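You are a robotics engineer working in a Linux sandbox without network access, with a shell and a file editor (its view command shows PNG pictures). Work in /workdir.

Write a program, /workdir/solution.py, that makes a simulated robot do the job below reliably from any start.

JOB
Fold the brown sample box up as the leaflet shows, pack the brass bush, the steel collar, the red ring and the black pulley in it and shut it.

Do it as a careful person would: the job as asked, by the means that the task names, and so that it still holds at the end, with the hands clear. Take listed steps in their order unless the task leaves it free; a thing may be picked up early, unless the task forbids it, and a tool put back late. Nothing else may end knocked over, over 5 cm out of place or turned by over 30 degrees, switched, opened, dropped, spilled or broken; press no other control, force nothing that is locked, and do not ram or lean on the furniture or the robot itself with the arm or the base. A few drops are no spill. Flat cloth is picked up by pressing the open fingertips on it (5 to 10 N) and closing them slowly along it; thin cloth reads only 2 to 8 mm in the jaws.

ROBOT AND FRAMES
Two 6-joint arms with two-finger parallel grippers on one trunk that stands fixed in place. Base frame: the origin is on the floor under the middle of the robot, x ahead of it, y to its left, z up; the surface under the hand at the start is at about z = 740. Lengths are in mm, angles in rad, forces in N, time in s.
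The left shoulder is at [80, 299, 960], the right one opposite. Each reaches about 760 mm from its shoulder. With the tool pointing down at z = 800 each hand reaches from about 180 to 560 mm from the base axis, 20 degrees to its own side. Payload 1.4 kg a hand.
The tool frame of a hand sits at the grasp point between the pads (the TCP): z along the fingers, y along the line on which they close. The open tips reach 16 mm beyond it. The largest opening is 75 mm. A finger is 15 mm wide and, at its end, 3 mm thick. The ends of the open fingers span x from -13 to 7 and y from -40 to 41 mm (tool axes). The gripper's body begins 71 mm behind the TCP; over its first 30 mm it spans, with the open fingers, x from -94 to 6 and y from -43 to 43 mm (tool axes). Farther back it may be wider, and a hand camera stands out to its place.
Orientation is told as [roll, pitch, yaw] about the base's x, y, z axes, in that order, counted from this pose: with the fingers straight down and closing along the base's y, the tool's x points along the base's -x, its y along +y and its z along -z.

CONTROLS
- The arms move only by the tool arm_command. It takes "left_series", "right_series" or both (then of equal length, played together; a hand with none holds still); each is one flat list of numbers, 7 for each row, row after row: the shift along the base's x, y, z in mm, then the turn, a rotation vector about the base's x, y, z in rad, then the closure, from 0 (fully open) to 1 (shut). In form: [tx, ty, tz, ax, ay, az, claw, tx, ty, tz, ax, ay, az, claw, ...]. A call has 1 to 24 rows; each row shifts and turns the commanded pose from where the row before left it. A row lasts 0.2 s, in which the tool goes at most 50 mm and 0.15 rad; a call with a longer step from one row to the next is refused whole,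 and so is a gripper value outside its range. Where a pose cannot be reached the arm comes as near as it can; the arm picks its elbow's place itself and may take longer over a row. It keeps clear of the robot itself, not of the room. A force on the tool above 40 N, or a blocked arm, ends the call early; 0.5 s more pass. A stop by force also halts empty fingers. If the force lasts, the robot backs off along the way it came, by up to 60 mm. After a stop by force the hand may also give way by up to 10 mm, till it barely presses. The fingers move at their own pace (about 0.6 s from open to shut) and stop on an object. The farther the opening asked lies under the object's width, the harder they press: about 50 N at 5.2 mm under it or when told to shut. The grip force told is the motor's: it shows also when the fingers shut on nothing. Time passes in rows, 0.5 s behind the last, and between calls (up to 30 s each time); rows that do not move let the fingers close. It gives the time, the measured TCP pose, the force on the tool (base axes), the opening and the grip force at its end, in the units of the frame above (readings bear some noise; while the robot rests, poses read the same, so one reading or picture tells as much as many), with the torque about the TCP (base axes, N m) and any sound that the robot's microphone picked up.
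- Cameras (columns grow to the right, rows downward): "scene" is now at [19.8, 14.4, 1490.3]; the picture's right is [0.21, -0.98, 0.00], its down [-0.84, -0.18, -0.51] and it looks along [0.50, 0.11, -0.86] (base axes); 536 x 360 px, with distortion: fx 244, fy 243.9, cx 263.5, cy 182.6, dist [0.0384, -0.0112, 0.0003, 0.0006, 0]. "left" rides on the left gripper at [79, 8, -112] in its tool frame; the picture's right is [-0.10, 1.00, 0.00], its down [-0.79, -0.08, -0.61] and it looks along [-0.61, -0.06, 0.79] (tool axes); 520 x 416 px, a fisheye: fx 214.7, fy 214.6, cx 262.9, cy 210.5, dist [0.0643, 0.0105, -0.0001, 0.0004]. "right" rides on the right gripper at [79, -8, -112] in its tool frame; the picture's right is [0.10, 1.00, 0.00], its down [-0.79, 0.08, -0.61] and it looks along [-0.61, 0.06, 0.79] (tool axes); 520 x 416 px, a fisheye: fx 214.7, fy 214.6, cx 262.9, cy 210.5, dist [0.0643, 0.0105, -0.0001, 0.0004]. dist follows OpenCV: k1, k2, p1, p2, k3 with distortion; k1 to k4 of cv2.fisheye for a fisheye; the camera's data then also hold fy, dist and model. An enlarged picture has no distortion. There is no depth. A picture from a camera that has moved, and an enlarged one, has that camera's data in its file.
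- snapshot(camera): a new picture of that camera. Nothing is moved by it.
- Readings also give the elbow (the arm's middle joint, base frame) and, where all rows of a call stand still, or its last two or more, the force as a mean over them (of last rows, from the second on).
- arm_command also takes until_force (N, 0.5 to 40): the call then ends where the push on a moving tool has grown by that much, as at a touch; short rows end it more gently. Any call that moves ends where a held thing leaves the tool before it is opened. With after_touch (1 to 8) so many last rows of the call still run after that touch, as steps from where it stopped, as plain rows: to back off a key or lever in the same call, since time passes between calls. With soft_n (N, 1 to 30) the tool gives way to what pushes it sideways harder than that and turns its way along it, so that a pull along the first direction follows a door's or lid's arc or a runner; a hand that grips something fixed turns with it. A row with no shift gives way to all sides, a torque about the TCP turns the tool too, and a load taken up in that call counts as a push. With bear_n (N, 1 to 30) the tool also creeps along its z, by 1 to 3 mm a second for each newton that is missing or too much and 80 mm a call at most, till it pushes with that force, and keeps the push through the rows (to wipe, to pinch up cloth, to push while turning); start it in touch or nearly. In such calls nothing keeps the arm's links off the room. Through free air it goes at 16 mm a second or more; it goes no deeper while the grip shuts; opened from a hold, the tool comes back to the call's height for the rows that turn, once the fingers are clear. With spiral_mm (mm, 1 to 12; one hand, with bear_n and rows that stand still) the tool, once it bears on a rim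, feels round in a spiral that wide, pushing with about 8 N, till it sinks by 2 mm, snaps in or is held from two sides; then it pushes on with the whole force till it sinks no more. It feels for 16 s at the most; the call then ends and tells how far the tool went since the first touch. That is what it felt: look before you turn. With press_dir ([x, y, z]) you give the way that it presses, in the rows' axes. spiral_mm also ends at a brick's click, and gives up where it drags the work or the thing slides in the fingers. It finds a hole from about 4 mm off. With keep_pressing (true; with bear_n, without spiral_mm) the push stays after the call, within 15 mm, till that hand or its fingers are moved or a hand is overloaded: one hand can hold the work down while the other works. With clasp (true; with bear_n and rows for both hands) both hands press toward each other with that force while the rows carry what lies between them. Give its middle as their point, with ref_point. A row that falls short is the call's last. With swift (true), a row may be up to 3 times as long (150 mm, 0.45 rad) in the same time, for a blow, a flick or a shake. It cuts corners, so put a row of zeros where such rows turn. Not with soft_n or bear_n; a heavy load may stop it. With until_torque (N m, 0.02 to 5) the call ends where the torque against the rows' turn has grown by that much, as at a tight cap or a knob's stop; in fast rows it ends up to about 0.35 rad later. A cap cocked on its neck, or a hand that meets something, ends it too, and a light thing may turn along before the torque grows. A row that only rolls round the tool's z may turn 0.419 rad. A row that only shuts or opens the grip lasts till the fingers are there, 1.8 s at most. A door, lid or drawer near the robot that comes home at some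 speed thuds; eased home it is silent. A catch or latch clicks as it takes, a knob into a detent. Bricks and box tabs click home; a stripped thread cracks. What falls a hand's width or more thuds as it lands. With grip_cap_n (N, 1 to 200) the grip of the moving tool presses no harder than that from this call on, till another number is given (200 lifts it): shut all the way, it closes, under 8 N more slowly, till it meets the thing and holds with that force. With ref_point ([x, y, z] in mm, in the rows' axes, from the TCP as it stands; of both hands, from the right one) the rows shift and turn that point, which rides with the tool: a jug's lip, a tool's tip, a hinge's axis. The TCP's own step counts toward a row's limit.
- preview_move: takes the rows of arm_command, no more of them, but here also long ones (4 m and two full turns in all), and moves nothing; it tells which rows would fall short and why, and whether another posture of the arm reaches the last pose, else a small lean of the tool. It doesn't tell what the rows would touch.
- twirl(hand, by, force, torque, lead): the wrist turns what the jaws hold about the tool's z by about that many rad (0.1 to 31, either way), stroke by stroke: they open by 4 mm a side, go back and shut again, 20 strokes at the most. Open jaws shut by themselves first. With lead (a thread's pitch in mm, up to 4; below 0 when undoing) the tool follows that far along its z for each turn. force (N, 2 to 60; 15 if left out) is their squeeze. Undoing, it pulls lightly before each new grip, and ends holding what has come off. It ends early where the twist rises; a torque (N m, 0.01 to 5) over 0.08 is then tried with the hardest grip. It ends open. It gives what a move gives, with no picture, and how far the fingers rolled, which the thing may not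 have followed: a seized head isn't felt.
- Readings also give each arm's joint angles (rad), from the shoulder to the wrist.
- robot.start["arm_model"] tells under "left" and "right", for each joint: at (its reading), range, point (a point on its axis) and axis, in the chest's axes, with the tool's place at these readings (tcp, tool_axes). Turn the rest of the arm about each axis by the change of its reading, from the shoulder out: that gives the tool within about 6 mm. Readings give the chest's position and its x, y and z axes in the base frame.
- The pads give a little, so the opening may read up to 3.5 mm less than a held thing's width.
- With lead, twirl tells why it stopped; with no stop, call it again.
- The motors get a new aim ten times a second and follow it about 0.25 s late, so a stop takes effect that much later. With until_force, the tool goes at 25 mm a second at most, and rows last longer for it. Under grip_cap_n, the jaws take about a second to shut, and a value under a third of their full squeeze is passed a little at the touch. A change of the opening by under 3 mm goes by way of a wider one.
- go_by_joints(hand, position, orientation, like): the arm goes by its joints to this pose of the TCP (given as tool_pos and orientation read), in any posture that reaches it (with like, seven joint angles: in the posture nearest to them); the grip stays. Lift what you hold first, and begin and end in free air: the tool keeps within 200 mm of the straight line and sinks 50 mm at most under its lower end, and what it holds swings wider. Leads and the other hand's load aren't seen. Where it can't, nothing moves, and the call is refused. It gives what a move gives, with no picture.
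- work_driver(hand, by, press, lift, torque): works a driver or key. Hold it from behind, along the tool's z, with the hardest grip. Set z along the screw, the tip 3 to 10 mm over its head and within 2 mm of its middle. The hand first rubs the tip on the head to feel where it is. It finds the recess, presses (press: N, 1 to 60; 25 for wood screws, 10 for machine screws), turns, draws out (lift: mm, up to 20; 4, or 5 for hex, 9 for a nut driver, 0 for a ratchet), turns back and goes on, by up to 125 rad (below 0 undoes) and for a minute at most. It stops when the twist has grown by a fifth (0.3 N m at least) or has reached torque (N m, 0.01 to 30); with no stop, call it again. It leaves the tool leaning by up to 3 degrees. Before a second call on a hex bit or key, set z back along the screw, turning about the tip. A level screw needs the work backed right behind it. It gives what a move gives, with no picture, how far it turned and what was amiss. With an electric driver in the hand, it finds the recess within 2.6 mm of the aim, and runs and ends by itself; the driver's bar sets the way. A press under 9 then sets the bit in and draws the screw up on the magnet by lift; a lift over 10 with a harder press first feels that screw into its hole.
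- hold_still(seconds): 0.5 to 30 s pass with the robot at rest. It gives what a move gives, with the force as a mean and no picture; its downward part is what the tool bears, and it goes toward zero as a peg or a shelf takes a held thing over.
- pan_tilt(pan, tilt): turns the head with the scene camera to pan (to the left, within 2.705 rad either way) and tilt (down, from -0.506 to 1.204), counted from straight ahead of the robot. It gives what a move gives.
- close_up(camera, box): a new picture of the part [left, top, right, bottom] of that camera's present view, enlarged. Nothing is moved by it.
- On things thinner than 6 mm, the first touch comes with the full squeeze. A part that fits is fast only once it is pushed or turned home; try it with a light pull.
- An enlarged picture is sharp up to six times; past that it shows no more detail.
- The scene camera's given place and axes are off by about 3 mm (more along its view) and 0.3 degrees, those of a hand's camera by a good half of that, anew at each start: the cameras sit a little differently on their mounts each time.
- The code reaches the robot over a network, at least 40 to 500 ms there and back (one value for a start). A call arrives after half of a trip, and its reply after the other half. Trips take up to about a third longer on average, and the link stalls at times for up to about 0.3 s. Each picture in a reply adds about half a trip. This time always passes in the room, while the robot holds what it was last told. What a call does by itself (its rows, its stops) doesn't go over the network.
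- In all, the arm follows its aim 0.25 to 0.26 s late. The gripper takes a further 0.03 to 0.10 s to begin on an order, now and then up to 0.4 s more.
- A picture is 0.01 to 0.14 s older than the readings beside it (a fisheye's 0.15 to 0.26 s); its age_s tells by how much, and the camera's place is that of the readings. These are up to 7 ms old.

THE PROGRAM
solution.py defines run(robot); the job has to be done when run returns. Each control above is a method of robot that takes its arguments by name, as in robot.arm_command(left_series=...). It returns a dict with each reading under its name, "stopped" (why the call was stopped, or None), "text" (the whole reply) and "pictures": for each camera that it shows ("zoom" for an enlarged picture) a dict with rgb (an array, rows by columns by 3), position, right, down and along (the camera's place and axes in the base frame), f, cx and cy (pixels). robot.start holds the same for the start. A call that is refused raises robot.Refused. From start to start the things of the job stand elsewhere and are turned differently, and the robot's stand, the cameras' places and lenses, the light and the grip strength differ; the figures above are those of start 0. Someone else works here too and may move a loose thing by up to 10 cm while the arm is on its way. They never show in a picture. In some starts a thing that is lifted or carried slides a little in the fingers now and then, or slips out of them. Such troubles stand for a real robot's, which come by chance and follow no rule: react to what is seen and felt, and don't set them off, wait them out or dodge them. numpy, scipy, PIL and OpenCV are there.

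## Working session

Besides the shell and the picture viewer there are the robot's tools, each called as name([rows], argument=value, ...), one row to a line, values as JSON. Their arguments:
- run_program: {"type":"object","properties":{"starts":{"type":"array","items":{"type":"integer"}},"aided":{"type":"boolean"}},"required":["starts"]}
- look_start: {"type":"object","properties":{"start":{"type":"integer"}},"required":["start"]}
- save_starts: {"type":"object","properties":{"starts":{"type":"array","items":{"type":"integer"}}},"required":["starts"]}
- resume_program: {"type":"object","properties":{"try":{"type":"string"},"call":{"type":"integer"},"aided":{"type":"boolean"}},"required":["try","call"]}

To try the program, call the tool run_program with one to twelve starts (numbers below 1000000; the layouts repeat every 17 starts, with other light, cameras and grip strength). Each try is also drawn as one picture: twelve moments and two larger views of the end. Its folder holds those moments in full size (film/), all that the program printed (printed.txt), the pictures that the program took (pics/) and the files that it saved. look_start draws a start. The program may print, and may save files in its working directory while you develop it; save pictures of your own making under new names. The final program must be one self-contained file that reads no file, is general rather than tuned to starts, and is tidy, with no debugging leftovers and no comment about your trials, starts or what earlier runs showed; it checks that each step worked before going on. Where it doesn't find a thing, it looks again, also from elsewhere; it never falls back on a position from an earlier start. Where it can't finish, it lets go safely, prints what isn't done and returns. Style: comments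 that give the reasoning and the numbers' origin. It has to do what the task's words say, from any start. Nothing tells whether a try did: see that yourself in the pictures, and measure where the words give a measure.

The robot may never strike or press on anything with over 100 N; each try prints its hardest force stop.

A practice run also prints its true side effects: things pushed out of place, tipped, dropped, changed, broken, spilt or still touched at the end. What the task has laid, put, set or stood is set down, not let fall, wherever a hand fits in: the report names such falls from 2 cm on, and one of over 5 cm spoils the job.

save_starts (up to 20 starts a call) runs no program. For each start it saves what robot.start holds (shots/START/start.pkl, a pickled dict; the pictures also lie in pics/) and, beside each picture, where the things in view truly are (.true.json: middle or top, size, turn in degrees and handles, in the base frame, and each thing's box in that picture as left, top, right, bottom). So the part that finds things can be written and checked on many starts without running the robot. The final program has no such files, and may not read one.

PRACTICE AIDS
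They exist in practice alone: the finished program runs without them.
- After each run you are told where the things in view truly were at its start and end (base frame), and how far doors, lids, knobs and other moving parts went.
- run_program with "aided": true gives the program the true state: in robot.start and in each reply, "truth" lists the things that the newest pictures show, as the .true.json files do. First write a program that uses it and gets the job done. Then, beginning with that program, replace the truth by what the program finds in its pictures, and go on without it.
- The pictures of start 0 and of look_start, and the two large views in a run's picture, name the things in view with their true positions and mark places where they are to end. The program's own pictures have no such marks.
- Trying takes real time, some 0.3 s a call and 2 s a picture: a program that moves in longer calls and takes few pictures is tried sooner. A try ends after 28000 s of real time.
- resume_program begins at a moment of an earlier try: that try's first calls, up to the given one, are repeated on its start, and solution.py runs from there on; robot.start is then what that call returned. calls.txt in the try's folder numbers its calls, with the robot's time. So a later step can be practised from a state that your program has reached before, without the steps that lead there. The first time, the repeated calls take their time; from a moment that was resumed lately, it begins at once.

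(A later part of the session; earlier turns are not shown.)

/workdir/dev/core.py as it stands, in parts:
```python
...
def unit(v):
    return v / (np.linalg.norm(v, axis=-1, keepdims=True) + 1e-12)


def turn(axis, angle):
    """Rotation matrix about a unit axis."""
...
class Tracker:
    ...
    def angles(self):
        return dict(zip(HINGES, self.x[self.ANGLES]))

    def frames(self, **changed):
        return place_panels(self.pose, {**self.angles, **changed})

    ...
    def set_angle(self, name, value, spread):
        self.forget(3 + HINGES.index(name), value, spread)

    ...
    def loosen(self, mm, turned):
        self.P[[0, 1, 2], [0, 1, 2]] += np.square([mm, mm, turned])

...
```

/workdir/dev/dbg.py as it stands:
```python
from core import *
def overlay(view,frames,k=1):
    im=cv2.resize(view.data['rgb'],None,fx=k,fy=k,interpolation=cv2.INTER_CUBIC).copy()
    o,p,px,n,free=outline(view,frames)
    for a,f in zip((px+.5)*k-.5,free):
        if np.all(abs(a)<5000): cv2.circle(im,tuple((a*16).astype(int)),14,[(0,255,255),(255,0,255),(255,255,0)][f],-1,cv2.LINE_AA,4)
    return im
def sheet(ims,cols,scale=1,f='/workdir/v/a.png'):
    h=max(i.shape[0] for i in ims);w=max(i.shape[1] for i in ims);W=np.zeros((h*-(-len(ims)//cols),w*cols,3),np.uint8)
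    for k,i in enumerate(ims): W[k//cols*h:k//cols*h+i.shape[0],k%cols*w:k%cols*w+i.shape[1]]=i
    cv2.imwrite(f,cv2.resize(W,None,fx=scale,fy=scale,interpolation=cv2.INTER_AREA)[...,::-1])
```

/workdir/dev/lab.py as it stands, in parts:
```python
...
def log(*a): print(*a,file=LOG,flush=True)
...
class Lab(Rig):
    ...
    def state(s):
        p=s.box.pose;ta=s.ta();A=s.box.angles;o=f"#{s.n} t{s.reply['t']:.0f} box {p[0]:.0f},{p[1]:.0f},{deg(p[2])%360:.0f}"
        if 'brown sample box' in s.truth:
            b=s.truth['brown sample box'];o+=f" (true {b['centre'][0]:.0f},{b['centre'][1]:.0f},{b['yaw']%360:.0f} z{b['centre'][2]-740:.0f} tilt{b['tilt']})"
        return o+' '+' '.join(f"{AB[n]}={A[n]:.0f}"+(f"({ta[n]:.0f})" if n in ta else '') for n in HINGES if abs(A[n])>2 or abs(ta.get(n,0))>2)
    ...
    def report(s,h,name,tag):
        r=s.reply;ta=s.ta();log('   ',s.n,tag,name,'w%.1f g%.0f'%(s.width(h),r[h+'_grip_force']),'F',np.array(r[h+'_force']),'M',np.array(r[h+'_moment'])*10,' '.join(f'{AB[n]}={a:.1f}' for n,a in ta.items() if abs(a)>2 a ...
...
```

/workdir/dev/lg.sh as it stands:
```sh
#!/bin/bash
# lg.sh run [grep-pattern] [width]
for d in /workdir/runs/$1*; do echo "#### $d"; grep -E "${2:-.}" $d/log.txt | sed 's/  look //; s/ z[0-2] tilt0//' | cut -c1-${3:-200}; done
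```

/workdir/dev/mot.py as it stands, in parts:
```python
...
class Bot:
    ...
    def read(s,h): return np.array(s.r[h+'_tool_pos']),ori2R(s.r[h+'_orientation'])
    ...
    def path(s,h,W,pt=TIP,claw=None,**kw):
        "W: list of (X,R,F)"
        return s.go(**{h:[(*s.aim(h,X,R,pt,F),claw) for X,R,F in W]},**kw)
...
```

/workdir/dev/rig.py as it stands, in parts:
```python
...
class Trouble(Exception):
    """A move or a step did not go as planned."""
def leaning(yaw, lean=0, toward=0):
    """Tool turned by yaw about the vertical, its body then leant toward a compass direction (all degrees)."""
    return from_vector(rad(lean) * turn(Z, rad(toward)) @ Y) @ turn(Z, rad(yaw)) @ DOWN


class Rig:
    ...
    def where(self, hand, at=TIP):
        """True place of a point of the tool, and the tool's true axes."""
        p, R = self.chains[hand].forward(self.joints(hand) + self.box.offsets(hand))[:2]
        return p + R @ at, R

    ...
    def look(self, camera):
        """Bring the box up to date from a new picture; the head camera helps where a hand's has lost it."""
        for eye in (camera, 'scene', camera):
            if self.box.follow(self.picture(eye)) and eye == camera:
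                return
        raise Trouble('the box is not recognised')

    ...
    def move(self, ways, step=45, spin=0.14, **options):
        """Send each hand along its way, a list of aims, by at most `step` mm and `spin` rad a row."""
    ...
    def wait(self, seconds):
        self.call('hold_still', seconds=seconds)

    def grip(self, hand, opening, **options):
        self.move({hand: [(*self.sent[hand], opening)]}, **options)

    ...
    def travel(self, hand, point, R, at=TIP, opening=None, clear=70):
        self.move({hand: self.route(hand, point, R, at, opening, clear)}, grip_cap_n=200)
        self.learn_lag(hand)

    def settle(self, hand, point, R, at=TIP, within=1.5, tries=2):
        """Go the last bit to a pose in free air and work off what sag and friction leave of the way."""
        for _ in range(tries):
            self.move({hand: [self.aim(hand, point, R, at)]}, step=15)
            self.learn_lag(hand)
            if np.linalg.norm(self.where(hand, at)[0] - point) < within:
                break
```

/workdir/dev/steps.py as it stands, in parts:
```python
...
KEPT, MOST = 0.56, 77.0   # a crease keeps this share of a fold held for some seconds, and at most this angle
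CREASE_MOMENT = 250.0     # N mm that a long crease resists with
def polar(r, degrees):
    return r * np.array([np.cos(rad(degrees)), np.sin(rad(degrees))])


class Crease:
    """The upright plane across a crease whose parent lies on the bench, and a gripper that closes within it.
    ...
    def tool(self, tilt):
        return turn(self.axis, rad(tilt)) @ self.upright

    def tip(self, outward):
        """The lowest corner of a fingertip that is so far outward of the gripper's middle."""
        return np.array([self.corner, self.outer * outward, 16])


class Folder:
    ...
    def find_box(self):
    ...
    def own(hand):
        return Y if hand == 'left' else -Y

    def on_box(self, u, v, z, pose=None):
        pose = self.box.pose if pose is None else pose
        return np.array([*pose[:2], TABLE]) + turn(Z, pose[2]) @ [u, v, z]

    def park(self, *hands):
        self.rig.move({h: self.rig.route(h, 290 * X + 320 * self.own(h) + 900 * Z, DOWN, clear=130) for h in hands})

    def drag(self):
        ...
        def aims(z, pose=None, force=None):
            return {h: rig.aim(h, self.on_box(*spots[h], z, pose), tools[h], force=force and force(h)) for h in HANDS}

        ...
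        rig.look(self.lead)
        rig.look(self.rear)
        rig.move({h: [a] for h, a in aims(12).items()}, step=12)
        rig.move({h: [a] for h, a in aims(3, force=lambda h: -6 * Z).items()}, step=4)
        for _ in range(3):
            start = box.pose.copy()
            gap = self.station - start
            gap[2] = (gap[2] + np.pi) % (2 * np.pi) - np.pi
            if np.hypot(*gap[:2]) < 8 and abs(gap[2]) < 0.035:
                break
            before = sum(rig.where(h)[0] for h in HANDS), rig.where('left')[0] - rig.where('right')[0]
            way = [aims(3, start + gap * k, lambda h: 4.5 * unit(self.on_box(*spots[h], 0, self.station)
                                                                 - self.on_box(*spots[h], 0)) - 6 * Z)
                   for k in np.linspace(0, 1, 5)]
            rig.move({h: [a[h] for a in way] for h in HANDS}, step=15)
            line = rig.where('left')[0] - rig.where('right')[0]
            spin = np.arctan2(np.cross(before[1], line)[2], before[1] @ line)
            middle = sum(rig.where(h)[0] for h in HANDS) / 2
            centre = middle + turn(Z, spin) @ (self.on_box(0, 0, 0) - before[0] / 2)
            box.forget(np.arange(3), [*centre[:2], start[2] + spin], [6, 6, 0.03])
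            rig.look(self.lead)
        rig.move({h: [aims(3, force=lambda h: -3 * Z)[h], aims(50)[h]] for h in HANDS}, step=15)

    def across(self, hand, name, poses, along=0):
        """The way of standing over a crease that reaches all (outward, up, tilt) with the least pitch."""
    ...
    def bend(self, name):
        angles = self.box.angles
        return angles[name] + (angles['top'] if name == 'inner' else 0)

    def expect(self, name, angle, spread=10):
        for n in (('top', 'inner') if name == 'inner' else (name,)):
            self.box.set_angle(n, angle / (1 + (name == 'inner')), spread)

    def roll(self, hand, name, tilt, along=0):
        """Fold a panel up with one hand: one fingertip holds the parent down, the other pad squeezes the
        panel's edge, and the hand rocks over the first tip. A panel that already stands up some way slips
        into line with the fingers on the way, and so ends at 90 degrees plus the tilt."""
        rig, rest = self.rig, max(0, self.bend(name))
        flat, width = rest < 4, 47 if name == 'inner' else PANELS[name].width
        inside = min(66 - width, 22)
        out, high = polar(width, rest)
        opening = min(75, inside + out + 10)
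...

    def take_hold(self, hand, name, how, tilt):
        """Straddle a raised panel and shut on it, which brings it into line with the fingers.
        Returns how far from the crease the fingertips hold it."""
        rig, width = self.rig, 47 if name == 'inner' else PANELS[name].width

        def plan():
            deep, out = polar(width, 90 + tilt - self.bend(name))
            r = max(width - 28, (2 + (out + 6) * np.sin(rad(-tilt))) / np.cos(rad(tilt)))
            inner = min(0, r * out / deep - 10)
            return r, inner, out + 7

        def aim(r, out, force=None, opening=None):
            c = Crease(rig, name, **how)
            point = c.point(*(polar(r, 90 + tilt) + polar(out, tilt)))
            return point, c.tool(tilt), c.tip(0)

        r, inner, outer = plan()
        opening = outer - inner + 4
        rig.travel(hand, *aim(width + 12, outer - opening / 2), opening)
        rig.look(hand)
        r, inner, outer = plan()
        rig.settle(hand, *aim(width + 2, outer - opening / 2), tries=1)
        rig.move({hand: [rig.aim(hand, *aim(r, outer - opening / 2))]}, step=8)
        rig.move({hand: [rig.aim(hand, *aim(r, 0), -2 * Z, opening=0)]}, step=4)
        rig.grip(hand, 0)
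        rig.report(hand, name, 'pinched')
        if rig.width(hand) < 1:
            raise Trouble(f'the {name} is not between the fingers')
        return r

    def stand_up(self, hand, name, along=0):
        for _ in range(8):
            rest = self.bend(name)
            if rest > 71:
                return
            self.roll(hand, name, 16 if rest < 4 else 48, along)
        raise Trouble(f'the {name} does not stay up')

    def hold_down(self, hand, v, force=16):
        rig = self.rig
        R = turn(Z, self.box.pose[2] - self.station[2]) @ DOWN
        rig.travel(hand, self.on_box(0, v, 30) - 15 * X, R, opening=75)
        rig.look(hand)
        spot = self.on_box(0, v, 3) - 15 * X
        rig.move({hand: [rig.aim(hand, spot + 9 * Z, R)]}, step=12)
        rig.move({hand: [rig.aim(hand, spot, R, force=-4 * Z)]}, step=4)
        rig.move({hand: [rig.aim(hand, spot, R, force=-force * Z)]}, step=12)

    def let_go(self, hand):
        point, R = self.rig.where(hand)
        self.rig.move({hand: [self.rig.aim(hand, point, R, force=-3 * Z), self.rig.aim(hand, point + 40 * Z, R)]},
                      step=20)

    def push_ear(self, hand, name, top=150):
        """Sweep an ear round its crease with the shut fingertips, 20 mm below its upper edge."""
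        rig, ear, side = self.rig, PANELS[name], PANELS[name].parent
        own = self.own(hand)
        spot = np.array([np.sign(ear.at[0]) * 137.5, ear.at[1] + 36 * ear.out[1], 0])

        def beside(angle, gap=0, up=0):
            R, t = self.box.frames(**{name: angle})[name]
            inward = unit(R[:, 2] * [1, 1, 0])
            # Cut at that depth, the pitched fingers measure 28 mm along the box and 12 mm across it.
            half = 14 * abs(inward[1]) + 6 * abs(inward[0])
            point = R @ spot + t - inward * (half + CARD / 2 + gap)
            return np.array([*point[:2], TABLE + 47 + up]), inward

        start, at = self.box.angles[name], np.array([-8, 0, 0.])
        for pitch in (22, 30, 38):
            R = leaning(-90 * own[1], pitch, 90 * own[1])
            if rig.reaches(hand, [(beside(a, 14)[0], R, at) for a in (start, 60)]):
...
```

```bash
cd /workdir; python3 - <<'E'
s=open('dev/steps.py').read()
a=s.index('    def roll(self');b=s.index('    def take_hold(')
s=s[:a]+'''    def roll(self, hand, name, along=0, strokes=4, tilt=48):
        """Fold a panel up with one hand: one fingertip holds the parent down, the other pad squeezes the
        panel's edge, and the hand rocks over the first tip. Each stroke starts from what the last one left;
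        from 45 degrees on, the panel slips into line with the fingers and ends at 90 degrees plus the tilt."""
        rig, rest = self.rig, max(0, self.bend(name))
        width = 47 if name == 'inner' else PANELS[name].width
        flat = rest < 4
        if flat:
            # The pad has only the card's 3 mm to bite on: it takes a hard squeeze, and a short stroke.
            inside, strokes, tilt, press, squeeze = min(66 - width, 22), 1, 16, 23, 15
        else:
            inside, press, squeeze = 5 + 6 * (name == 'inner'), 13, 12
        opening = inside + width + 9
        hover = polar(width, rest)[1] + 22
        how = self.across(hand, name, [(15, hover, -3), (15, 0, -3), (-5, 10, tilt)], along)
        c = Crease(rig, name, **how)
        rig.travel(hand, c.point(-inside, hover), c.tool(-3), c.tip(-opening / 2), opening)
        rig.look(hand)
        c = Crease(rig, name, **how)

        def on_tip(a, w, press=0, moment=0, up=1.5, opening=None):
            return rig.aim(hand, c.point(-inside, up), c.tool(a), c.tip(-w / 2), -press * Z, moment * c.axis, opening)

        def squeezed(a):
            """Opening and fold at a tilt: the edge sticks to the pad until it meets it at some 50 degrees."""
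            sine = (inside * np.sin(rad(a)) + polar(width, rest)[1] + 3) / width
            meets = np.arcsin(sine) if sine < 0.78 else np.pi / 2
            return inside * np.cos(rad(a)) + width * np.cos(meets), a + deg(meets)

        rig.settle(hand, c.point(-inside, 10), c.tool(-3), c.tip(-opening / 2))
        rig.move({hand: [on_tip(-3, opening, 4, -100)]}, step=3)
        for stroke in range(strokes):
            rig.move({hand: [on_tip(-3, opening, 8, -100, opening=opening),
                             on_tip(-3, squeezed(-3)[0], 13, -450 * flat - 100)]}, step=20, grip_cap_n=200)
            rig.grip(hand, 0, grip_cap_n=10)
            rig.report(hand, name, 'shut')
            way = [on_tip(-3, squeezed(-3)[0], press, -450 * flat)]
            way += [on_tip(a, squeezed(a)[0], press, CREASE_MOMENT) for a in np.linspace(0, tilt, 5)[1:]]
            try:
                rig.move({hand: way}, step=12, spin=0.04 if flat else 0.09, grip_cap_n=squeeze)
                rig.wait(1.5 if flat else 2.5)
            except Trouble:
                break
            rig.report(hand, name, 'held')
            done = rig.width(hand) < 9
            rest = np.clip(KEPT * (90 + tilt if done else squeezed(tilt)[1]) - 3, rest, MOST)
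            rig.move({hand: [on_tip(tilt, rig.width(hand), 8, CREASE_MOMENT / 2),
                             on_tip(0.8 * tilt, opening, 8, opening=opening)]}, step=20, grip_cap_n=200)
            if done:
                break
        rig.move({hand: [on_tip(0.6 * tilt, opening, 2, opening=opening), on_tip(0.3 * tilt, opening, up=12),
                         on_tip(0, opening, up=60)]}, step=25, grip_cap_n=200)
        self.expect(name, rest)
        self.box.loosen(5, 0.03)
        rig.look(hand)

'''+s[b:]
a=s.index('    def stand_up(self')
s=s[:a]+'''    def stand_up(self, hand, name, along=0):
        for _ in range(6):
            self.roll(hand, name, along)
            if self.bend(name) > 70:
                return
        raise Trouble(f'the {name} does not stay up')

    def hold_down(self, hand, v, force=16):
        rig = self.rig
        R = leaning(0, 25, 90 * self.own(hand)[1])
        rig.travel(hand, self.on_box(0, v, 30), R, opening=0)
        rig.look(hand)
        spot = self.on_box(0, v, 3)
        rig.move({hand: [rig.aim(hand, spot + 9 * Z, R)]}, step=12)
        rig.move({hand: [rig.aim(hand, spot, R, force=-4 * Z)]}, step=4)
        rig.move({hand: [rig.aim(hand, spot, R, force=-force * Z)]}, step=12)

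    def let_go(self, hand):
        point, R = self.rig.where(hand)
        self.rig.move({hand: [self.rig.aim(hand, point, R, force=-3 * Z), self.rig.aim(hand, point + 40 * Z, R)]},
                      step=20)

    def fold_ear(self, hand, name, top=138):
        """Pinch an ear from above and turn it about its crease. A push would only lean the side wall over."""
        rig, ear, side = self.rig, PANELS[name], PANELS[name].parent
        sign = np.sign(ear.at[0])

        def grasp(angle, lean=90, up=0):
            """Fingertips 18 mm down the ear and 35 mm from its crease; the camera swings by the robot's side."""
            R, t = self.box.frames(**{name: angle, side: lean})[name]
            x = unit(R @ ear.out * [1, 1, 0]) * (1 if name[-1] == self.far else -1)
            point = R @ [sign * 119.5, ear.at[1] + 35 * ear.out[1], 0] + t + up * Z
            return point, turn(Z, rad(10 * twist * (angle < 10))) @ np.c_[x, np.cross(-Z, x), -Z]

        twist = np.sign((self.box.frames()[name][0] @ ear.axis)[2])
        start, lean = self.box.angles[name], self.box.angles[side]
        rig.travel(hand, *grasp(start, lean, 45), opening=40, clear=80)
        rig.look(hand)
        start, lean = self.box.angles[name], self.box.angles[side]
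        rig.settle(hand, *grasp(start, lean, 26), tries=1)
        rig.move({hand: [rig.aim(hand, *grasp(start, lean))]}, step=10)
        rig.move({hand: [rig.aim(hand, *grasp(max(start, 10)), opening=0)]}, step=4)
        rig.grip(hand, 0)
        rig.report(hand, name, 'pinched')
        if rig.width(hand) < 1:
            raise Trouble(f'the {name} is not between the fingers')
        rig.move({hand: [rig.aim(hand, *grasp(a)) for a in np.linspace(max(start, 10), top, 10)]}, step=12)
        rig.report(hand, name, 'turned')
        rig.wait(2.5)
        rig.report(hand, name, 'held')
        rig.move({hand: [rig.aim(hand, *grasp(a)) for a in np.linspace(top, 80, 4)]}, step=15)
        rig.grip(hand, 30)
        rig.move({hand: [rig.aim(hand, *grasp(80, 85, 50))]}, step=15)
        self.box.set_angle(name, MOST, 6)
        self.box.set_angle(side, lean, 4)
        self.box.loosen(4, 0.03)
        rig.look(hand)
'''
open('dev/steps.py','w').write(s)
E
cat > solution.py <<'E'
import sys
sys.path.insert(0,'/workdir/dev')
from lab import *
from steps import *
@guarded
def run(g,j):
    j.find_box();log('edge',j.edge,g.state());j.drag();j.park(j.rear);g.look('scene');log('== dragged',g.state())
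    for k in (j.near,j.far): j.stand_up(j.lead,'side'+k,25);log('== side',g.state())
    j.hold_down(j.rear,240)
    for n in ('front ear','back ear'):
      for k in (j.far,j.near): j.fold_ear(j.lead,n+k);log('== ear',g.state())
E
```

```text
(no output)
```

run_program(starts=[0,11], aided=true)

```text
start 0: the program ran to its end; ended at 43 s after 22 calls; force stops 1, the hardest at 40 N; side effects: sample box is still touched; picture: runs/032_start0/film.png
truly, at the start (base frame, mm): brown sample box middle [463.0, 143.0, 741.0], turned 170.0 degrees; brass bush middle [308.0, 502.0, 750.0], turned 49.0 degrees; brown sample box inside top [463.0, 141.0, 743.0], turned 170.0 degrees; steel collar middle [524.0, -161.0, 748.0], turned 71.0 degrees; red ring middle [423.0, -233.0, 749.0], turned 56.0 degrees; black pulley middle [324.0, 431.0, 749.0], turned 2.0 degrees; brown sample box right lid wing middle [325.0, -35.0, 741.0], turned to 0.0 degrees (shut 90.0, open 0.0); brown sample box right front ear middle [367.0, 264.0, 741.0], turned to -0.0 degrees (shut 90.0, open 0.0); brown sample box right back ear middle [332.0, 64.0, 741.0], turned to 0.0 degrees (shut 90.0, open 0.0); brown sample box right side middle [349.0, 163.0, 741.0], turned to 0.0 degrees (shut 90.0, open 0.0); brown sample box lid middle [429.0, -50.0, 741.0], turned to 0.0 degrees (shut 90.0, open 0.0); brown sample box lid flap middle [413.0, -140.0, 741.0], turned to 0.0 degrees (shut 90.0, open 0.0); brown sample box wall top middle [485.0, 269.0, 741.0], turned to -0.0 degrees (shut 90.0, open 0.0); brown sample box front wall middle [480.0, 242.0, 741.0], turned to -0.0 degrees (shut 90.0, open 0.0); brown sample box inner wall middle [490.0, 296.0, 741.0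], turned to 0.0 degrees (shut 90.0, open 0.0); brown sample box back wall middle [446.0, 44.0, 741.0], turned to -0.0 degrees (shut 90.0, open 0.0)
truly, at the end (base frame, mm): brown sample box middle [406.0, 113.0, 741.0], turned 178.0 degrees; brass bush middle [308.0, 502.0, 750.0], turned 49.0 degrees; brown sample box inside top [406.0, 112.0, 743.0], turned 178.0 degrees; steel collar middle [524.0, -161.0, 748.0], turned 71.0 degrees; red ring middle [423.0, -233.0, 749.0], turned 56.0 degrees; black pulley middle [324.0, 431.0, 749.0], turned 2.0 degrees; brown sample box right side middle [291.0, 118.0, 745.0], turned to 8.6 degrees (shut 90.0, open 0.0); brown sample box right front ear middle [295.0, 220.0, 745.0], turned to 0.1 degrees (shut 90.0, open 0.0); brown sample box right back ear middle [287.0, 18.0, 745.0], turned to 0.0 degrees (shut 90.0, open 0.0); brown sample box front wall middle [410.0, 214.0, 742.0], turned to 0.1 degrees (shut 90.0, open 0.0); brown sample box wall top middle [411.0, 241.0, 742.0], turned to -0.3 degrees (shut 90.0, open 0.0); brown sample box back wall middle [402.0, 13.0, 741.0], turned to -0.0 degrees (shut 90.0, open 0.0); brown sample box inner wall middle [412.0, 268.0, 742.0], turned to 0.3 degrees (shut 90.0, open 0.0); brown sample box right lid wing middle [293.0, -82.0, 742.0], turned to 0.2 degrees (shut 90.0, open 0.0); brown sample box left side middle [522.0, 109.0, 742.0], turned to 0.1 degrees (shut 90.0, open 0.0); brown sample box left front ear middle [526.0, 211.0, 742.0], turned to 0.1 degrees (shut 90.0, open 0.0)
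truly, parts that move: brown sample box right lid wing turns from 90 (shut) to 0 (open) degrees: 0 at the start, 0 to 0.2 on the way, 0.2 at the end; brown sample box right front ear turns from 90 (shut) to 0 (open) degrees: -0 at the start, -0 to 0.1 on the way, 0.1 at the end; brown sample box right back ear turns from 90 (shut) to 0 (open) degrees: 0 at the start, 0 to 0 on the way, 0 at the end; brown sample box right side turns from 90 (shut) to 0 (open) degrees: 0 at the start, 0 to 26.1 on the way, 8.6 at the end; brown sample box lid turns from 90 (shut) to 0 (open) degrees: 0 at the start, 0 to 0.1 on the way, 0 at the end; brown sample box lid flap turns from 90 (shut) to 0 (open) degrees: 0 at the start, 0 to 0.2 on the way, 0.2 at the end; brown sample box wall top turns from 90 (shut) to 0 (open) degrees: -0 at the start, -0.3 to -0 on the way, -0.3 at the end; brown sample box front wall turns from 90 (shut) to 0 (open) degrees: -0 at the start, -0 to 0.1 on the way, 0.1 at the end

start 11: the program ran to its end; ended at 223 s after 97 calls; force stops 0; side effects: sample box lid is still touched; picture: runs/032_start11/film.png
truly, at the start (base frame, mm): brown sample box middle [439.0, -64.0, 741.0], turned 21.0 degrees; brass bush middle [475.0, 361.0, 750.0], turned -2.0 degrees; brown sample box inside top [438.0, -62.0, 743.0], turned 21.0 degrees; steel collar middle [533.0, -351.0, 748.0], turned -146.0 degrees; red ring middle [325.0, -337.0, 749.0], turned 52.0 degrees; black pulley middle [552.0, 215.0, 749.0], turned -129.0 degrees; brown sample box left side middle [331.0, -105.0, 741.0], turned to 0.0 degrees (shut 90.0, open 0.0); brown sample box left front ear middle [367.0, -201.0, 741.0], turned to -0.0 degrees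 (shut 90.0, open 0.0); brown sample box left back ear middle [296.0, -11.0, 741.0], turned to 0.0 degrees (shut 90.0, open 0.0); brown sample box front wall middle [474.0, -158.0, 741.0], turned to -0.0 degrees (shut 90.0, open 0.0); brown sample box wall top middle [484.0, -184.0, 741.0], turned to -0.0 degrees (shut 90.0, open 0.0); brown sample box inner wall middle [493.0, -209.0, 741.0], turned to 0.0 degrees (shut 90.0, open 0.0); brown sample box back wall middle [404.0, 30.0, 741.0], turned to -0.0 degrees (shut 90.0, open 0.0); brown sample box left lid wing middle [270.0, 86.0, 741.0], turned to 0.0 degrees (shut 90.0, open 0.0); brown sample box lid flap middle [338.0, 205.0, 741.0], turned to 0.0 degrees (shut 90.0, open 0.0); brown sample box right side middle [547.0, -23.0, 741.0], turned to 0.0 degrees (shut 90.0, open 0.0)
truly, at the end (base frame, mm): brown sample box middle [458.0, -110.0, 741.0], turned 0.0 degrees; brass bush middle [475.0, 361.0, 750.0], turned -2.0 degrees; brown sample box inside top [458.0, -109.0, 743.0], turned 0.0 degrees; steel collar middle [533.0, -351.0, 748.0], turned -146.0 degrees; red ring middle [325.0, -337.0, 749.0], turned 52.0 degrees; black pulley middle [552.0, 215.0, 749.0], turned -129.0 degrees; brown sample box lid flap middle [458.0, 177.0, 742.0], turned to 0.3 degrees (shut 90.0, open 0.0); brown sample box lid middle [458.0, 86.0, 741.0], turned to -0.0 degrees (shut 90.0, open 0.0); brown sample box left front ear middle [386.0, -190.0, 774.0], turned to 78.3 degrees (shut 90.0, open 0.0); brown sample box front wall middle [459.0, -211.0, 742.0], turned to 0.7 degrees (shut 90.0, open 0.0); brown sample box left side middle [358.0, -111.0, 764.0], turned to 69.7 degrees (shut 90.0, open 0.0); brown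 sample box wall top middle [459.0, -239.0, 742.0], turned to 0.6 degrees (shut 90.0, open 0.0); brown sample box left lid wing middle [352.0, 89.0, 742.0], turned to 0.7 degrees (shut 90.0, open 0.0); brown sample box right lid wing middle [563.0, 89.0, 742.0], turned to 0.3 degrees (shut 90.0, open 0.0); brown sample box inner wall middle [459.0, -266.0, 743.0], turned to 0.4 degrees (shut 90.0, open 0.0); brown sample box right front ear middle [525.0, -189.0, 770.0], turned to 79.1 degrees (shut 90.0, open 0.0)
truly, parts that move: brown sample box left side turns from 90 (shut) to 0 (open) degrees: 0 at the start, 0 to 121.7 on the way, 69.7 at the end; brown sample box left front ear turns from 90 (shut) to 0 (open) degrees: -0 at the start, -0.3 to 137.1 on the way, 78.3 at the end; brown sample box left back ear turns from 90 (shut) to 0 (open) degrees: 0 at the start, 0 to 0 on the way, 0 at the end; brown sample box front wall turns from 90 (shut) to 0 (open) degrees: -0 at the start, -0 to 0.8 on the way, 0.7 at the end; brown sample box wall top turns from 90 (shut) to 0 (open) degrees: -0 at the start, -0.2 to 0.6 on the way, 0.6 at the end; brown sample box inner wall turns from 90 (shut) to 0 (open) degrees: 0 at the start, 0 to 0.4 on the way, 0.4 at the end; brown sample box back wall turns from 90 (shut) to 0 (open) degrees: -0 at the start, -1.5 to 0.1 on the way, -0.3 at the end; brown sample box left lid wing turns from 90 (shut) to 0 (open) degrees: 0 at the start, 0 to 0.7 on the way, 0.7 at the end
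```

```bash
cd /workdir; dev/lg.sh 032 '^ |==|END|rouble|rror|d[1-9]| 0\.[0-8]' 150
```

```text
#### /workdir/runs/032_start0
left 0.99 229 d0 #2 t6 box 457,147,171 (true 463,143,170) 
right 1.00 203 d0 #3 t6 box 456,146,171 (true 463,143,170) 
left 0.94 168 d0 #7 t13 box 385,112,178 (true 397,112,177) 
left 0.95 165 d0 #9 t16 box 389,114,180 (true 401,114,179) 
scene 0.96 239 d0 #12 t21 box 394,115,180 (true 403,114,178) 
== dragged #12 t21 box 394,115,180 (true 403,114,178) 
left 0.97 153 d0 #14 t25 box 390,117,180 (true 403,114,178) 
    19 shut side+ w64.7 g8 F [-3.2  0.5 12.6] M [ 0.  -3.4 -0.3] 
    21 held side+ w62.3 g10 F [-0.7  1.  19.8] M [ 0.2 -6.   0.3] s+=26.1
   > 22 stopped in row 2 (left hand): the force on the tool passed its limit at 40 N (the readings are from after the stop); the commanded pose is now
    for k in (j.near,j.far): j.stand_up(j.lead,'side'+k,25);log('== side',g.state())
  File "/workdir/dev/steps.py", line 212, in stand_up
    self.roll(hand, name, along)
  File "/workdir/dev/steps.py", line 170, in roll
    rig.move({hand: [on_tip(tilt, rig.width(hand), 8, CREASE_MOMENT / 2),
                     on_tip(0.8 * tilt, opening, 8, opening=opening)]}, step=20, grip_cap_n=200)
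  File "/workdir/dev/rig.py", line 114, in move
    raise Trouble(reply['stopped'] or 'a pose was out of reach')
rig.Trouble: stopped in row 2 (left hand): the force on the tool passed its limit at 40 N (the readings are from after the stop); the commanded pose i
END #22 t42 box 390,117,180 (true 406,113,178) s+=0(9)
#### /workdir/runs/032_start11
right 0.99 226 d0 #2 t8 box 438,-63,21 (true 439,-64,21) 
left 0.99 187 d0 #3 t8 box 437,-64,21 (true 439,-64,21) 
right 0.99 179 d0 #7 t16 box 397,-111,360 (true 398,-110,0) 
right 0.99 183 d0 #9 t19 box 375,-106,1 (true 379,-107,1) 
right 0.99 179 d0 #11 t23 box 396,-112,0 (true 397,-111,1) 
scene 0.96 239 d0 #14 t29 box 395,-111,1 (true 397,-110,1) 
== dragged #14 t29 box 395,-111,1 (true 397,-110,1) 
right 0.99 153 d0 #16 t33 box 394,-111,1 (true 397,-110,1) 
    20 shut side- w61.7 g8 F [-1.9  0.7 16.3] M [ 0.3  0.  -0.2] 
    22 held side- w59.6 g13 F [-0.8  0.1 24.2] M [ 0.6 -7.   0.3] s-=25.0
right 0.99 156 d0 #25 t54 box 406,-112,2 (true 411,-113,2) s-=9(7)
right 0.99 176 d0 #27 t57 box 407,-112,2 (true 411,-113,2) s-=8(7)
    31 shut side- w46.6 g12 F [-2.4 -0.8 16.8] M [ 0.5 -4.1  0.2] s-=7.5
    33 held side- w43.0 g11 F [-0.9 -1.1 14.2] M [ 0.7 -2.   0.9] s-=59.4
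    36 shut side- w22.9 g4 F [ 0.6 -1.4  6.9] M [-0.3 -1.9 -0.9] s-=57.2
    38 held side- w8.3 g14 F [-0.7  0.8 12.7] M [-4.  -8.9  2.3] s-=121.7
right 0.99 165 d0 #41 t94 box 413,-110,1 (true 420,-111,1) s-=71(69)
== side #41 t94 box 413,-110,1 (true 420,-111,1) s-=71(69)
right 0.98 118 d0 #43 t98 box 415,-110,1 (true 420,-111,1) s-=71(69)
    47 shut side+ w64.4 g11 F [ 2.9  1.  13.2] M [-0.9  4.4 -0.8] 
    49 held side+ w61.9 g12 F [-1.1  0.6 23. ] M [-0.2  8.  -0.1] s+=25.5
right 0.99 165 d0 #52 t121 box 415,-111,1 (true 418,-110,1) s+=9(9) s-=71(69)
right 0.99 136 d0 #54 t123 box 416,-111,1 (true 418,-110,1) s+=9(9) s-=71(69)
    58 shut side+ w51.1 g7 F [ 0.8  0.8 12.4] M [-0.6  3.9 -0.3] s+=8.7
    60 held side+ w43.4 g10 F [ 0.8  0.  11.8] M [ 0.2  2.  -0.8] s+=59.7
    63 shut side+ w43.2 g6 F [ 0.7 -0.1 12.5] M [-0.2  0.9 -0.1] s+=90.3
    65 held side+ w2.9 g11 F [ 2.1 -0.1  8.9] M [-0.2 -1.6  0.9] s+=140.6 fe+=-9.2 be+=-9.5
right 0.99 147 d1 #68 t164 box 453,-109,360 (true 456,-108,0) s+=72(72) s-=70(68)
== side #68 t164 box 453,-109,360 (true 456,-108,0) s+=72(72) s-=70(68)
left 1.00 197 d0 #70 t167 box 453,-109,360 (true 456,-108,0) s+=72(72) s-=70(68)
right 1.00 184 d0 #75 t175 box 453,-109,360 (true 456,-108,0) s+=72(72) s-=70(68)
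    79 pinched front ear+ w2.0 g55 F [1.5 1.1 0.7] M [-0.5  0.2  0. ] s+=91.7 fe+=10.8
    80 turned front ear+ w2.0 g55 F [-2.9 -1.3  1. ] M [ 2.1 -0.6  0.5] s+=91.9 fe+=138.4
    81 held front ear+ w2.0 g55 F [ 0.5 -0.7  1.6] M [ 1.1 -0.1  0.4] s+=91.8 fe+=138.6
right 0.99 150 d0 #85 t196 box 456,-110,1 (true 461,-110,1) s+=81(82) fe+=80(79) s-=70(68)
== ear #85 t196 box 456,-110,1 (true 461,-110,1) s+=81(82) fe+=80(79) s-=70(68)
right 0.99 124 d0 #87 t201 box 457,-110,1 (true 461,-110,1) s+=82(82) fe+=80(79) s-=69(68)
    91 pinched front ear- w2.0 g55 F [-1.1  0.5  0. ] M [-0.2 -0.6 -0.2] s-=90.4 fe-=10.0
    92 turned front ear- w2.0 g55 F [1.2 2.1 2.4] M [-0.5  0.5 -0.8] s-=90.5 fe-=137.0
    93 held front ear- w2.0 g55 F [0.9 0.3 0.5] M [-0.1  0.2 -0.3] s-=90.5 fe-=137.1
right 0.99 190 d0 #97 t222 box 456,-111,0 (true 458,-110,0) s+=82(82) fe+=80(79) s-=70(70) fe-=78(78)
== ear #97 t222 box 456,-111,0 (true 458,-110,0) s+=82(82) fe+=80(79) s-=70(70) fe-=78(78)
    for k in (j.far,j.near): j.fold_ear(j.lead,n+k);log('== ear',g.state())
  File "/workdir/dev/steps.py", line 246, in fold_ear
    rig.travel(hand, *grasp(start, lean, 45), opening=40, clear=80)
  File "/workdir/dev/rig.py", line 143, in travel
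    self.move({hand: self.route(hand, point, R, at, opening, clear)}, grip_cap_n=200)
  File "/workdir/dev/rig.py", line 130, in route
    goal = self.aim(hand, point, R, at, opening=opening)
  File "/workdir/dev/rig.py", line 78, in aim
    raise Trouble(f'the {hand} hand does not reach {np.round(point)}')
rig.Trouble: the right hand does not reach [552.  -2. 814.]
END #97 t222 box 456,-111,0 (true 458,-110,0) s+=82(82) fe+=80(79) s-=70(70) fe-=78(78)
```

```bash
cd /workdir
python3 - <<'E'
s=open('dev/steps.py').read()
s=s.replace('''            rig.move({hand: [on_tip(tilt, rig.width(hand), 8, CREASE_MOMENT / 2),
                             on_tip(0.8 * tilt, opening, 8, opening=opening)]}, step=20, grip_cap_n=200)''','''            rig.move({hand: [on_tip(tilt, rig.width(hand), 8, CREASE_MOMENT / 2),
                             on_tip(0.8 * tilt, opening, 8, opening=opening)]}, step=20)''')
s=s.replace('''-450 * flat - 100)]}, step=20, grip_cap_n=200)''','''-450 * flat - 100)]}, step=20)''')
s=s.replace('''on_tip(0, opening, up=60)]}, step=25, grip_cap_n=200)''','''on_tip(0, opening, up=60)]}, step=25)''')
s=s.replace("4.5 * unit(","3.3 * unit(").replace("np.hypot(*gap[:2]) < 8","np.hypot(*gap[:2]) < 9")
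s=s.replace('''aims(50)[h]] for h in HANDS}, step=15)
''','''aims(50)[h]] for h in HANDS}, step=15)
        box.loosen(15, 0.03)
''')
open('dev/steps.py','w').write(s)
E
```

```text
(no output)
```

run_program(starts=[0,11], aided=true)

```text
start 0: the program ran to its end; ended at 449 s after 209 calls; force stops 0; side effects: sample box lid is still touched; picture: runs/033_start0/film.png
truly, at the start (base frame, mm): brown sample box middle [463.0, 143.0, 741.0], turned 170.0 degrees; brass bush middle [308.0, 502.0, 750.0], turned 49.0 degrees; brown sample box inside top [463.0, 141.0, 743.0], turned 170.0 degrees; steel collar middle [524.0, -161.0, 748.0], turned 71.0 degrees; red ring middle [423.0, -233.0, 749.0], turned 56.0 degrees; black pulley middle [324.0, 431.0, 749.0], turned 2.0 degrees; brown sample box right lid wing middle [325.0, -35.0, 741.0], turned to 0.0 degrees (shut 90.0, open 0.0); brown sample box right front ear middle [367.0, 264.0, 741.0], turned to -0.0 degrees (shut 90.0, open 0.0); brown sample box right back ear middle [332.0, 64.0, 741.0], turned to 0.0 degrees (shut 90.0, open 0.0); brown sample box right side middle [349.0, 163.0, 741.0], turned to 0.0 degrees (shut 90.0, open 0.0); brown sample box lid middle [429.0, -50.0, 741.0], turned to 0.0 degrees (shut 90.0, open 0.0); brown sample box lid flap middle [413.0, -140.0, 741.0], turned to 0.0 degrees (shut 90.0, open 0.0); brown sample box wall top middle [485.0, 269.0, 741.0], turned to -0.0 degrees (shut 90.0, open 0.0); brown sample box front wall middle [480.0, 242.0, 741.0], turned to -0.0 degrees (shut 90.0, open 0.0); brown sample box inner wall middle [490.0, 296.0, 741.0], turned to 0.0 degrees (shut 90.0, open 0.0); brown sample box back wall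 middle [446.0, 44.0, 741.0], turned to -0.0 degrees (shut 90.0, open 0.0)
truly, at the end (base frame, mm): brown sample box middle [405.0, 117.0, 742.0], turned 177.0 degrees; brass bush middle [308.0, 502.0, 750.0], turned 49.0 degrees; brown sample box inside top [405.0, 116.0, 743.0], turned 177.0 degrees; red ring middle [423.0, -233.0, 749.0], turned 56.0 degrees; black pulley middle [324.0, 431.0, 749.0], turned 2.0 degrees; brown sample box lid flap middle [389.0, -170.0, 742.0], turned to 0.3 degrees (shut 90.0, open 0.0); brown sample box lid middle [394.0, -79.0, 741.0], turned to 0.1 degrees (shut 90.0, open 0.0); brown sample box right back ear middle [326.0, 42.0, 773.0], turned to 76.0 degrees (shut 90.0, open 0.0); brown sample box back wall middle [399.0, 17.0, 742.0], turned to -0.1 degrees (shut 90.0, open 0.0); brown sample box right side middle [306.0, 123.0, 764.0], turned to 71.1 degrees (shut 90.0, open 0.0); brown sample box right lid wing middle [288.0, -76.0, 742.0], turned to 0.4 degrees (shut 90.0, open 0.0); brown sample box left lid wing middle [499.0, -88.0, 742.0], turned to 0.7 degrees (shut 90.0, open 0.0); brown sample box left back ear middle [474.0, 32.0, 772.0], turned to 73.6 degrees (shut 90.0, open 0.0); brown sample box right front ear middle [337.0, 201.0, 773.0], turned to 77.8 degrees (shut 90.0, open 0.0); brown sample box left side middle [504.0, 112.0, 764.0], turned to 71.8 degrees (shut 90.0, open 0.0); brown sample box front wall middle [410.0, 218.0, 742.0], turned to 0.5 degrees (shut 90.0, open 0.0)
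truly, parts that move: brown sample box right lid wing turns from 90 (shut) to 0 (open) degrees: 0 at the start, 0 to 0.4 on the way, 0.4 at the end; brown sample box right front ear turns from 90 (shut) to 0 (open) degrees: -0 at the start, -1.4 to 137.5 on the way, 77.8 at the end; brown sample box right back ear turns from 90 (shut) to 0 (open) degrees: 0 at the start, -0.9 to 134.4 on the way, 76 at the end; brown sample box right side turns from 90 (shut) to 0 (open) degrees: 0 at the start, 0 to 121.7 on the way, 71.1 at the end; brown sample box lid turns from 90 (shut) to 0 (open) degrees: 0 at the start, 0 to 1.8 on the way, 0.1 at the end; brown sample box lid flap turns from 90 (shut) to 0 (open) degrees: 0 at the start, 0 to 0.3 on the way, 0.3 at the end; brown sample box wall top turns from 90 (shut) to 0 (open) degrees: -0 at the start, -0.4 to -0 on the way, 0 at the end; brown sample box front wall turns from 90 (shut) to 0 (open) degrees: -0 at the start, -0 to 1 on the way, 0.5 at the end

start 11: the program ran to its end; ended at 404 s after 168 calls; force stops 0; side effects: sample box lid is still touched; picture: runs/033_start11/film.png
truly, at the start (base frame, mm): brown sample box middle [439.0, -64.0, 741.0], turned 21.0 degrees; brass bush middle [475.0, 361.0, 750.0], turned -2.0 degrees; brown sample box inside top [438.0, -62.0, 743.0], turned 21.0 degrees; steel collar middle [533.0, -351.0, 748.0], turned -146.0 degrees; red ring middle [325.0, -337.0, 749.0], turned 52.0 degrees; black pulley middle [552.0, 215.0, 749.0], turned -129.0 degrees; brown sample box left side middle [331.0, -105.0, 741.0], turned to 0.0 degrees (shut 90.0, open 0.0); brown sample box left front ear middle [367.0, -201.0, 741.0], turned to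 -0.0 degrees (shut 90.0, open 0.0); brown sample box left back ear middle [296.0, -11.0, 741.0], turned to 0.0 degrees (shut 90.0, open 0.0); brown sample box front wall middle [474.0, -158.0, 741.0], turned to -0.0 degrees (shut 90.0, open 0.0); brown sample box wall top middle [484.0, -184.0, 741.0], turned to -0.0 degrees (shut 90.0, open 0.0); brown sample box inner wall middle [493.0, -209.0, 741.0], turned to 0.0 degrees (shut 90.0, open 0.0); brown sample box back wall middle [404.0, 30.0, 741.0], turned to -0.0 degrees (shut 90.0, open 0.0); brown sample box left lid wing middle [270.0, 86.0, 741.0], turned to 0.0 degrees (shut 90.0, open 0.0); brown sample box lid flap middle [338.0, 205.0, 741.0], turned to 0.0 degrees (shut 90.0, open 0.0); brown sample box right side middle [547.0, -23.0, 741.0], turned to 0.0 degrees (shut 90.0, open 0.0)
truly, at the end (base frame, mm): brown sample box middle [399.0, -108.0, 742.0], turned 7.0 degrees; brass bush middle [475.0, 361.0, 750.0], turned -2.0 degrees; brown sample box inside top [399.0, -107.0, 743.0], turned 7.0 degrees; steel collar middle [533.0, -351.0, 748.0], turned -146.0 degrees; red ring middle [325.0, -337.0, 749.0], turned 52.0 degrees; black pulley middle [552.0, 215.0, 749.0], turned -129.0 degrees; brown sample box lid flap middle [365.0, 177.0, 742.0], turned to 0.4 degrees (shut 90.0, open 0.0); brown sample box lid middle [376.0, 87.0, 741.0], turned to 0.3 degrees (shut 90.0, open 0.0); brown sample box left back ear middle [316.0, -38.0, 772.0], turned to 77.2 degrees (shut 90.0, open 0.0); brown sample box back wall middle [387.0, -8.0, 742.0], turned to -0.4 degrees (shut 90.0, open 0.0); brown sample box left side middle [301.0, -120.0, 765.0], turned to 72.6 degrees (shut 90.0, open 0.0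); brown sample box right lid wing middle [480.0, 102.0, 742.0], turned to 0.6 degrees (shut 90.0, open 0.0); brown sample box left lid wing middle [271.0, 77.0, 742.0], turned to 0.6 degrees (shut 90.0, open 0.0); brown sample box right back ear middle [463.0, -20.0, 773.0], turned to 74.8 degrees (shut 90.0, open 0.0); brown sample box left front ear middle [337.0, -196.0, 773.0], turned to 78.1 degrees (shut 90.0, open 0.0); brown sample box right side middle [497.0, -97.0, 765.0], turned to 71.3 degrees (shut 90.0, open 0.0)
truly, parts that move: brown sample box left side turns from 90 (shut) to 0 (open) degrees: 0 at the start, 0 to 123.9 on the way, 72.6 at the end; brown sample box left front ear turns from 90 (shut) to 0 (open) degrees: -0 at the start, -1.2 to 137.1 on the way, 78.1 at the end; brown sample box left back ear turns from 90 (shut) to 0 (open) degrees: 0 at the start, -0.3 to 135.4 on the way, 77.2 at the end; brown sample box front wall turns from 90 (shut) to 0 (open) degrees: -0 at the start, -0 to 1.1 on the way, 0.3 at the end; brown sample box wall top turns from 90 (shut) to 0 (open) degrees: -0 at the start, -0.5 to -0 on the way, -0.2 at the end; brown sample box inner wall turns from 90 (shut) to 0 (open) degrees: 0 at the start, -0.2 to 0.2 on the way, -0 at the end; brown sample box back wall turns from 90 (shut) to 0 (open) degrees: -0 at the start, -1.3 to 0.2 on the way, -0.4 at the end; brown sample box left lid wing turns from 90 (shut) to 0 (open) degrees: 0 at the start, 0 to 0.6 on the way, 0.6 at the end
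```

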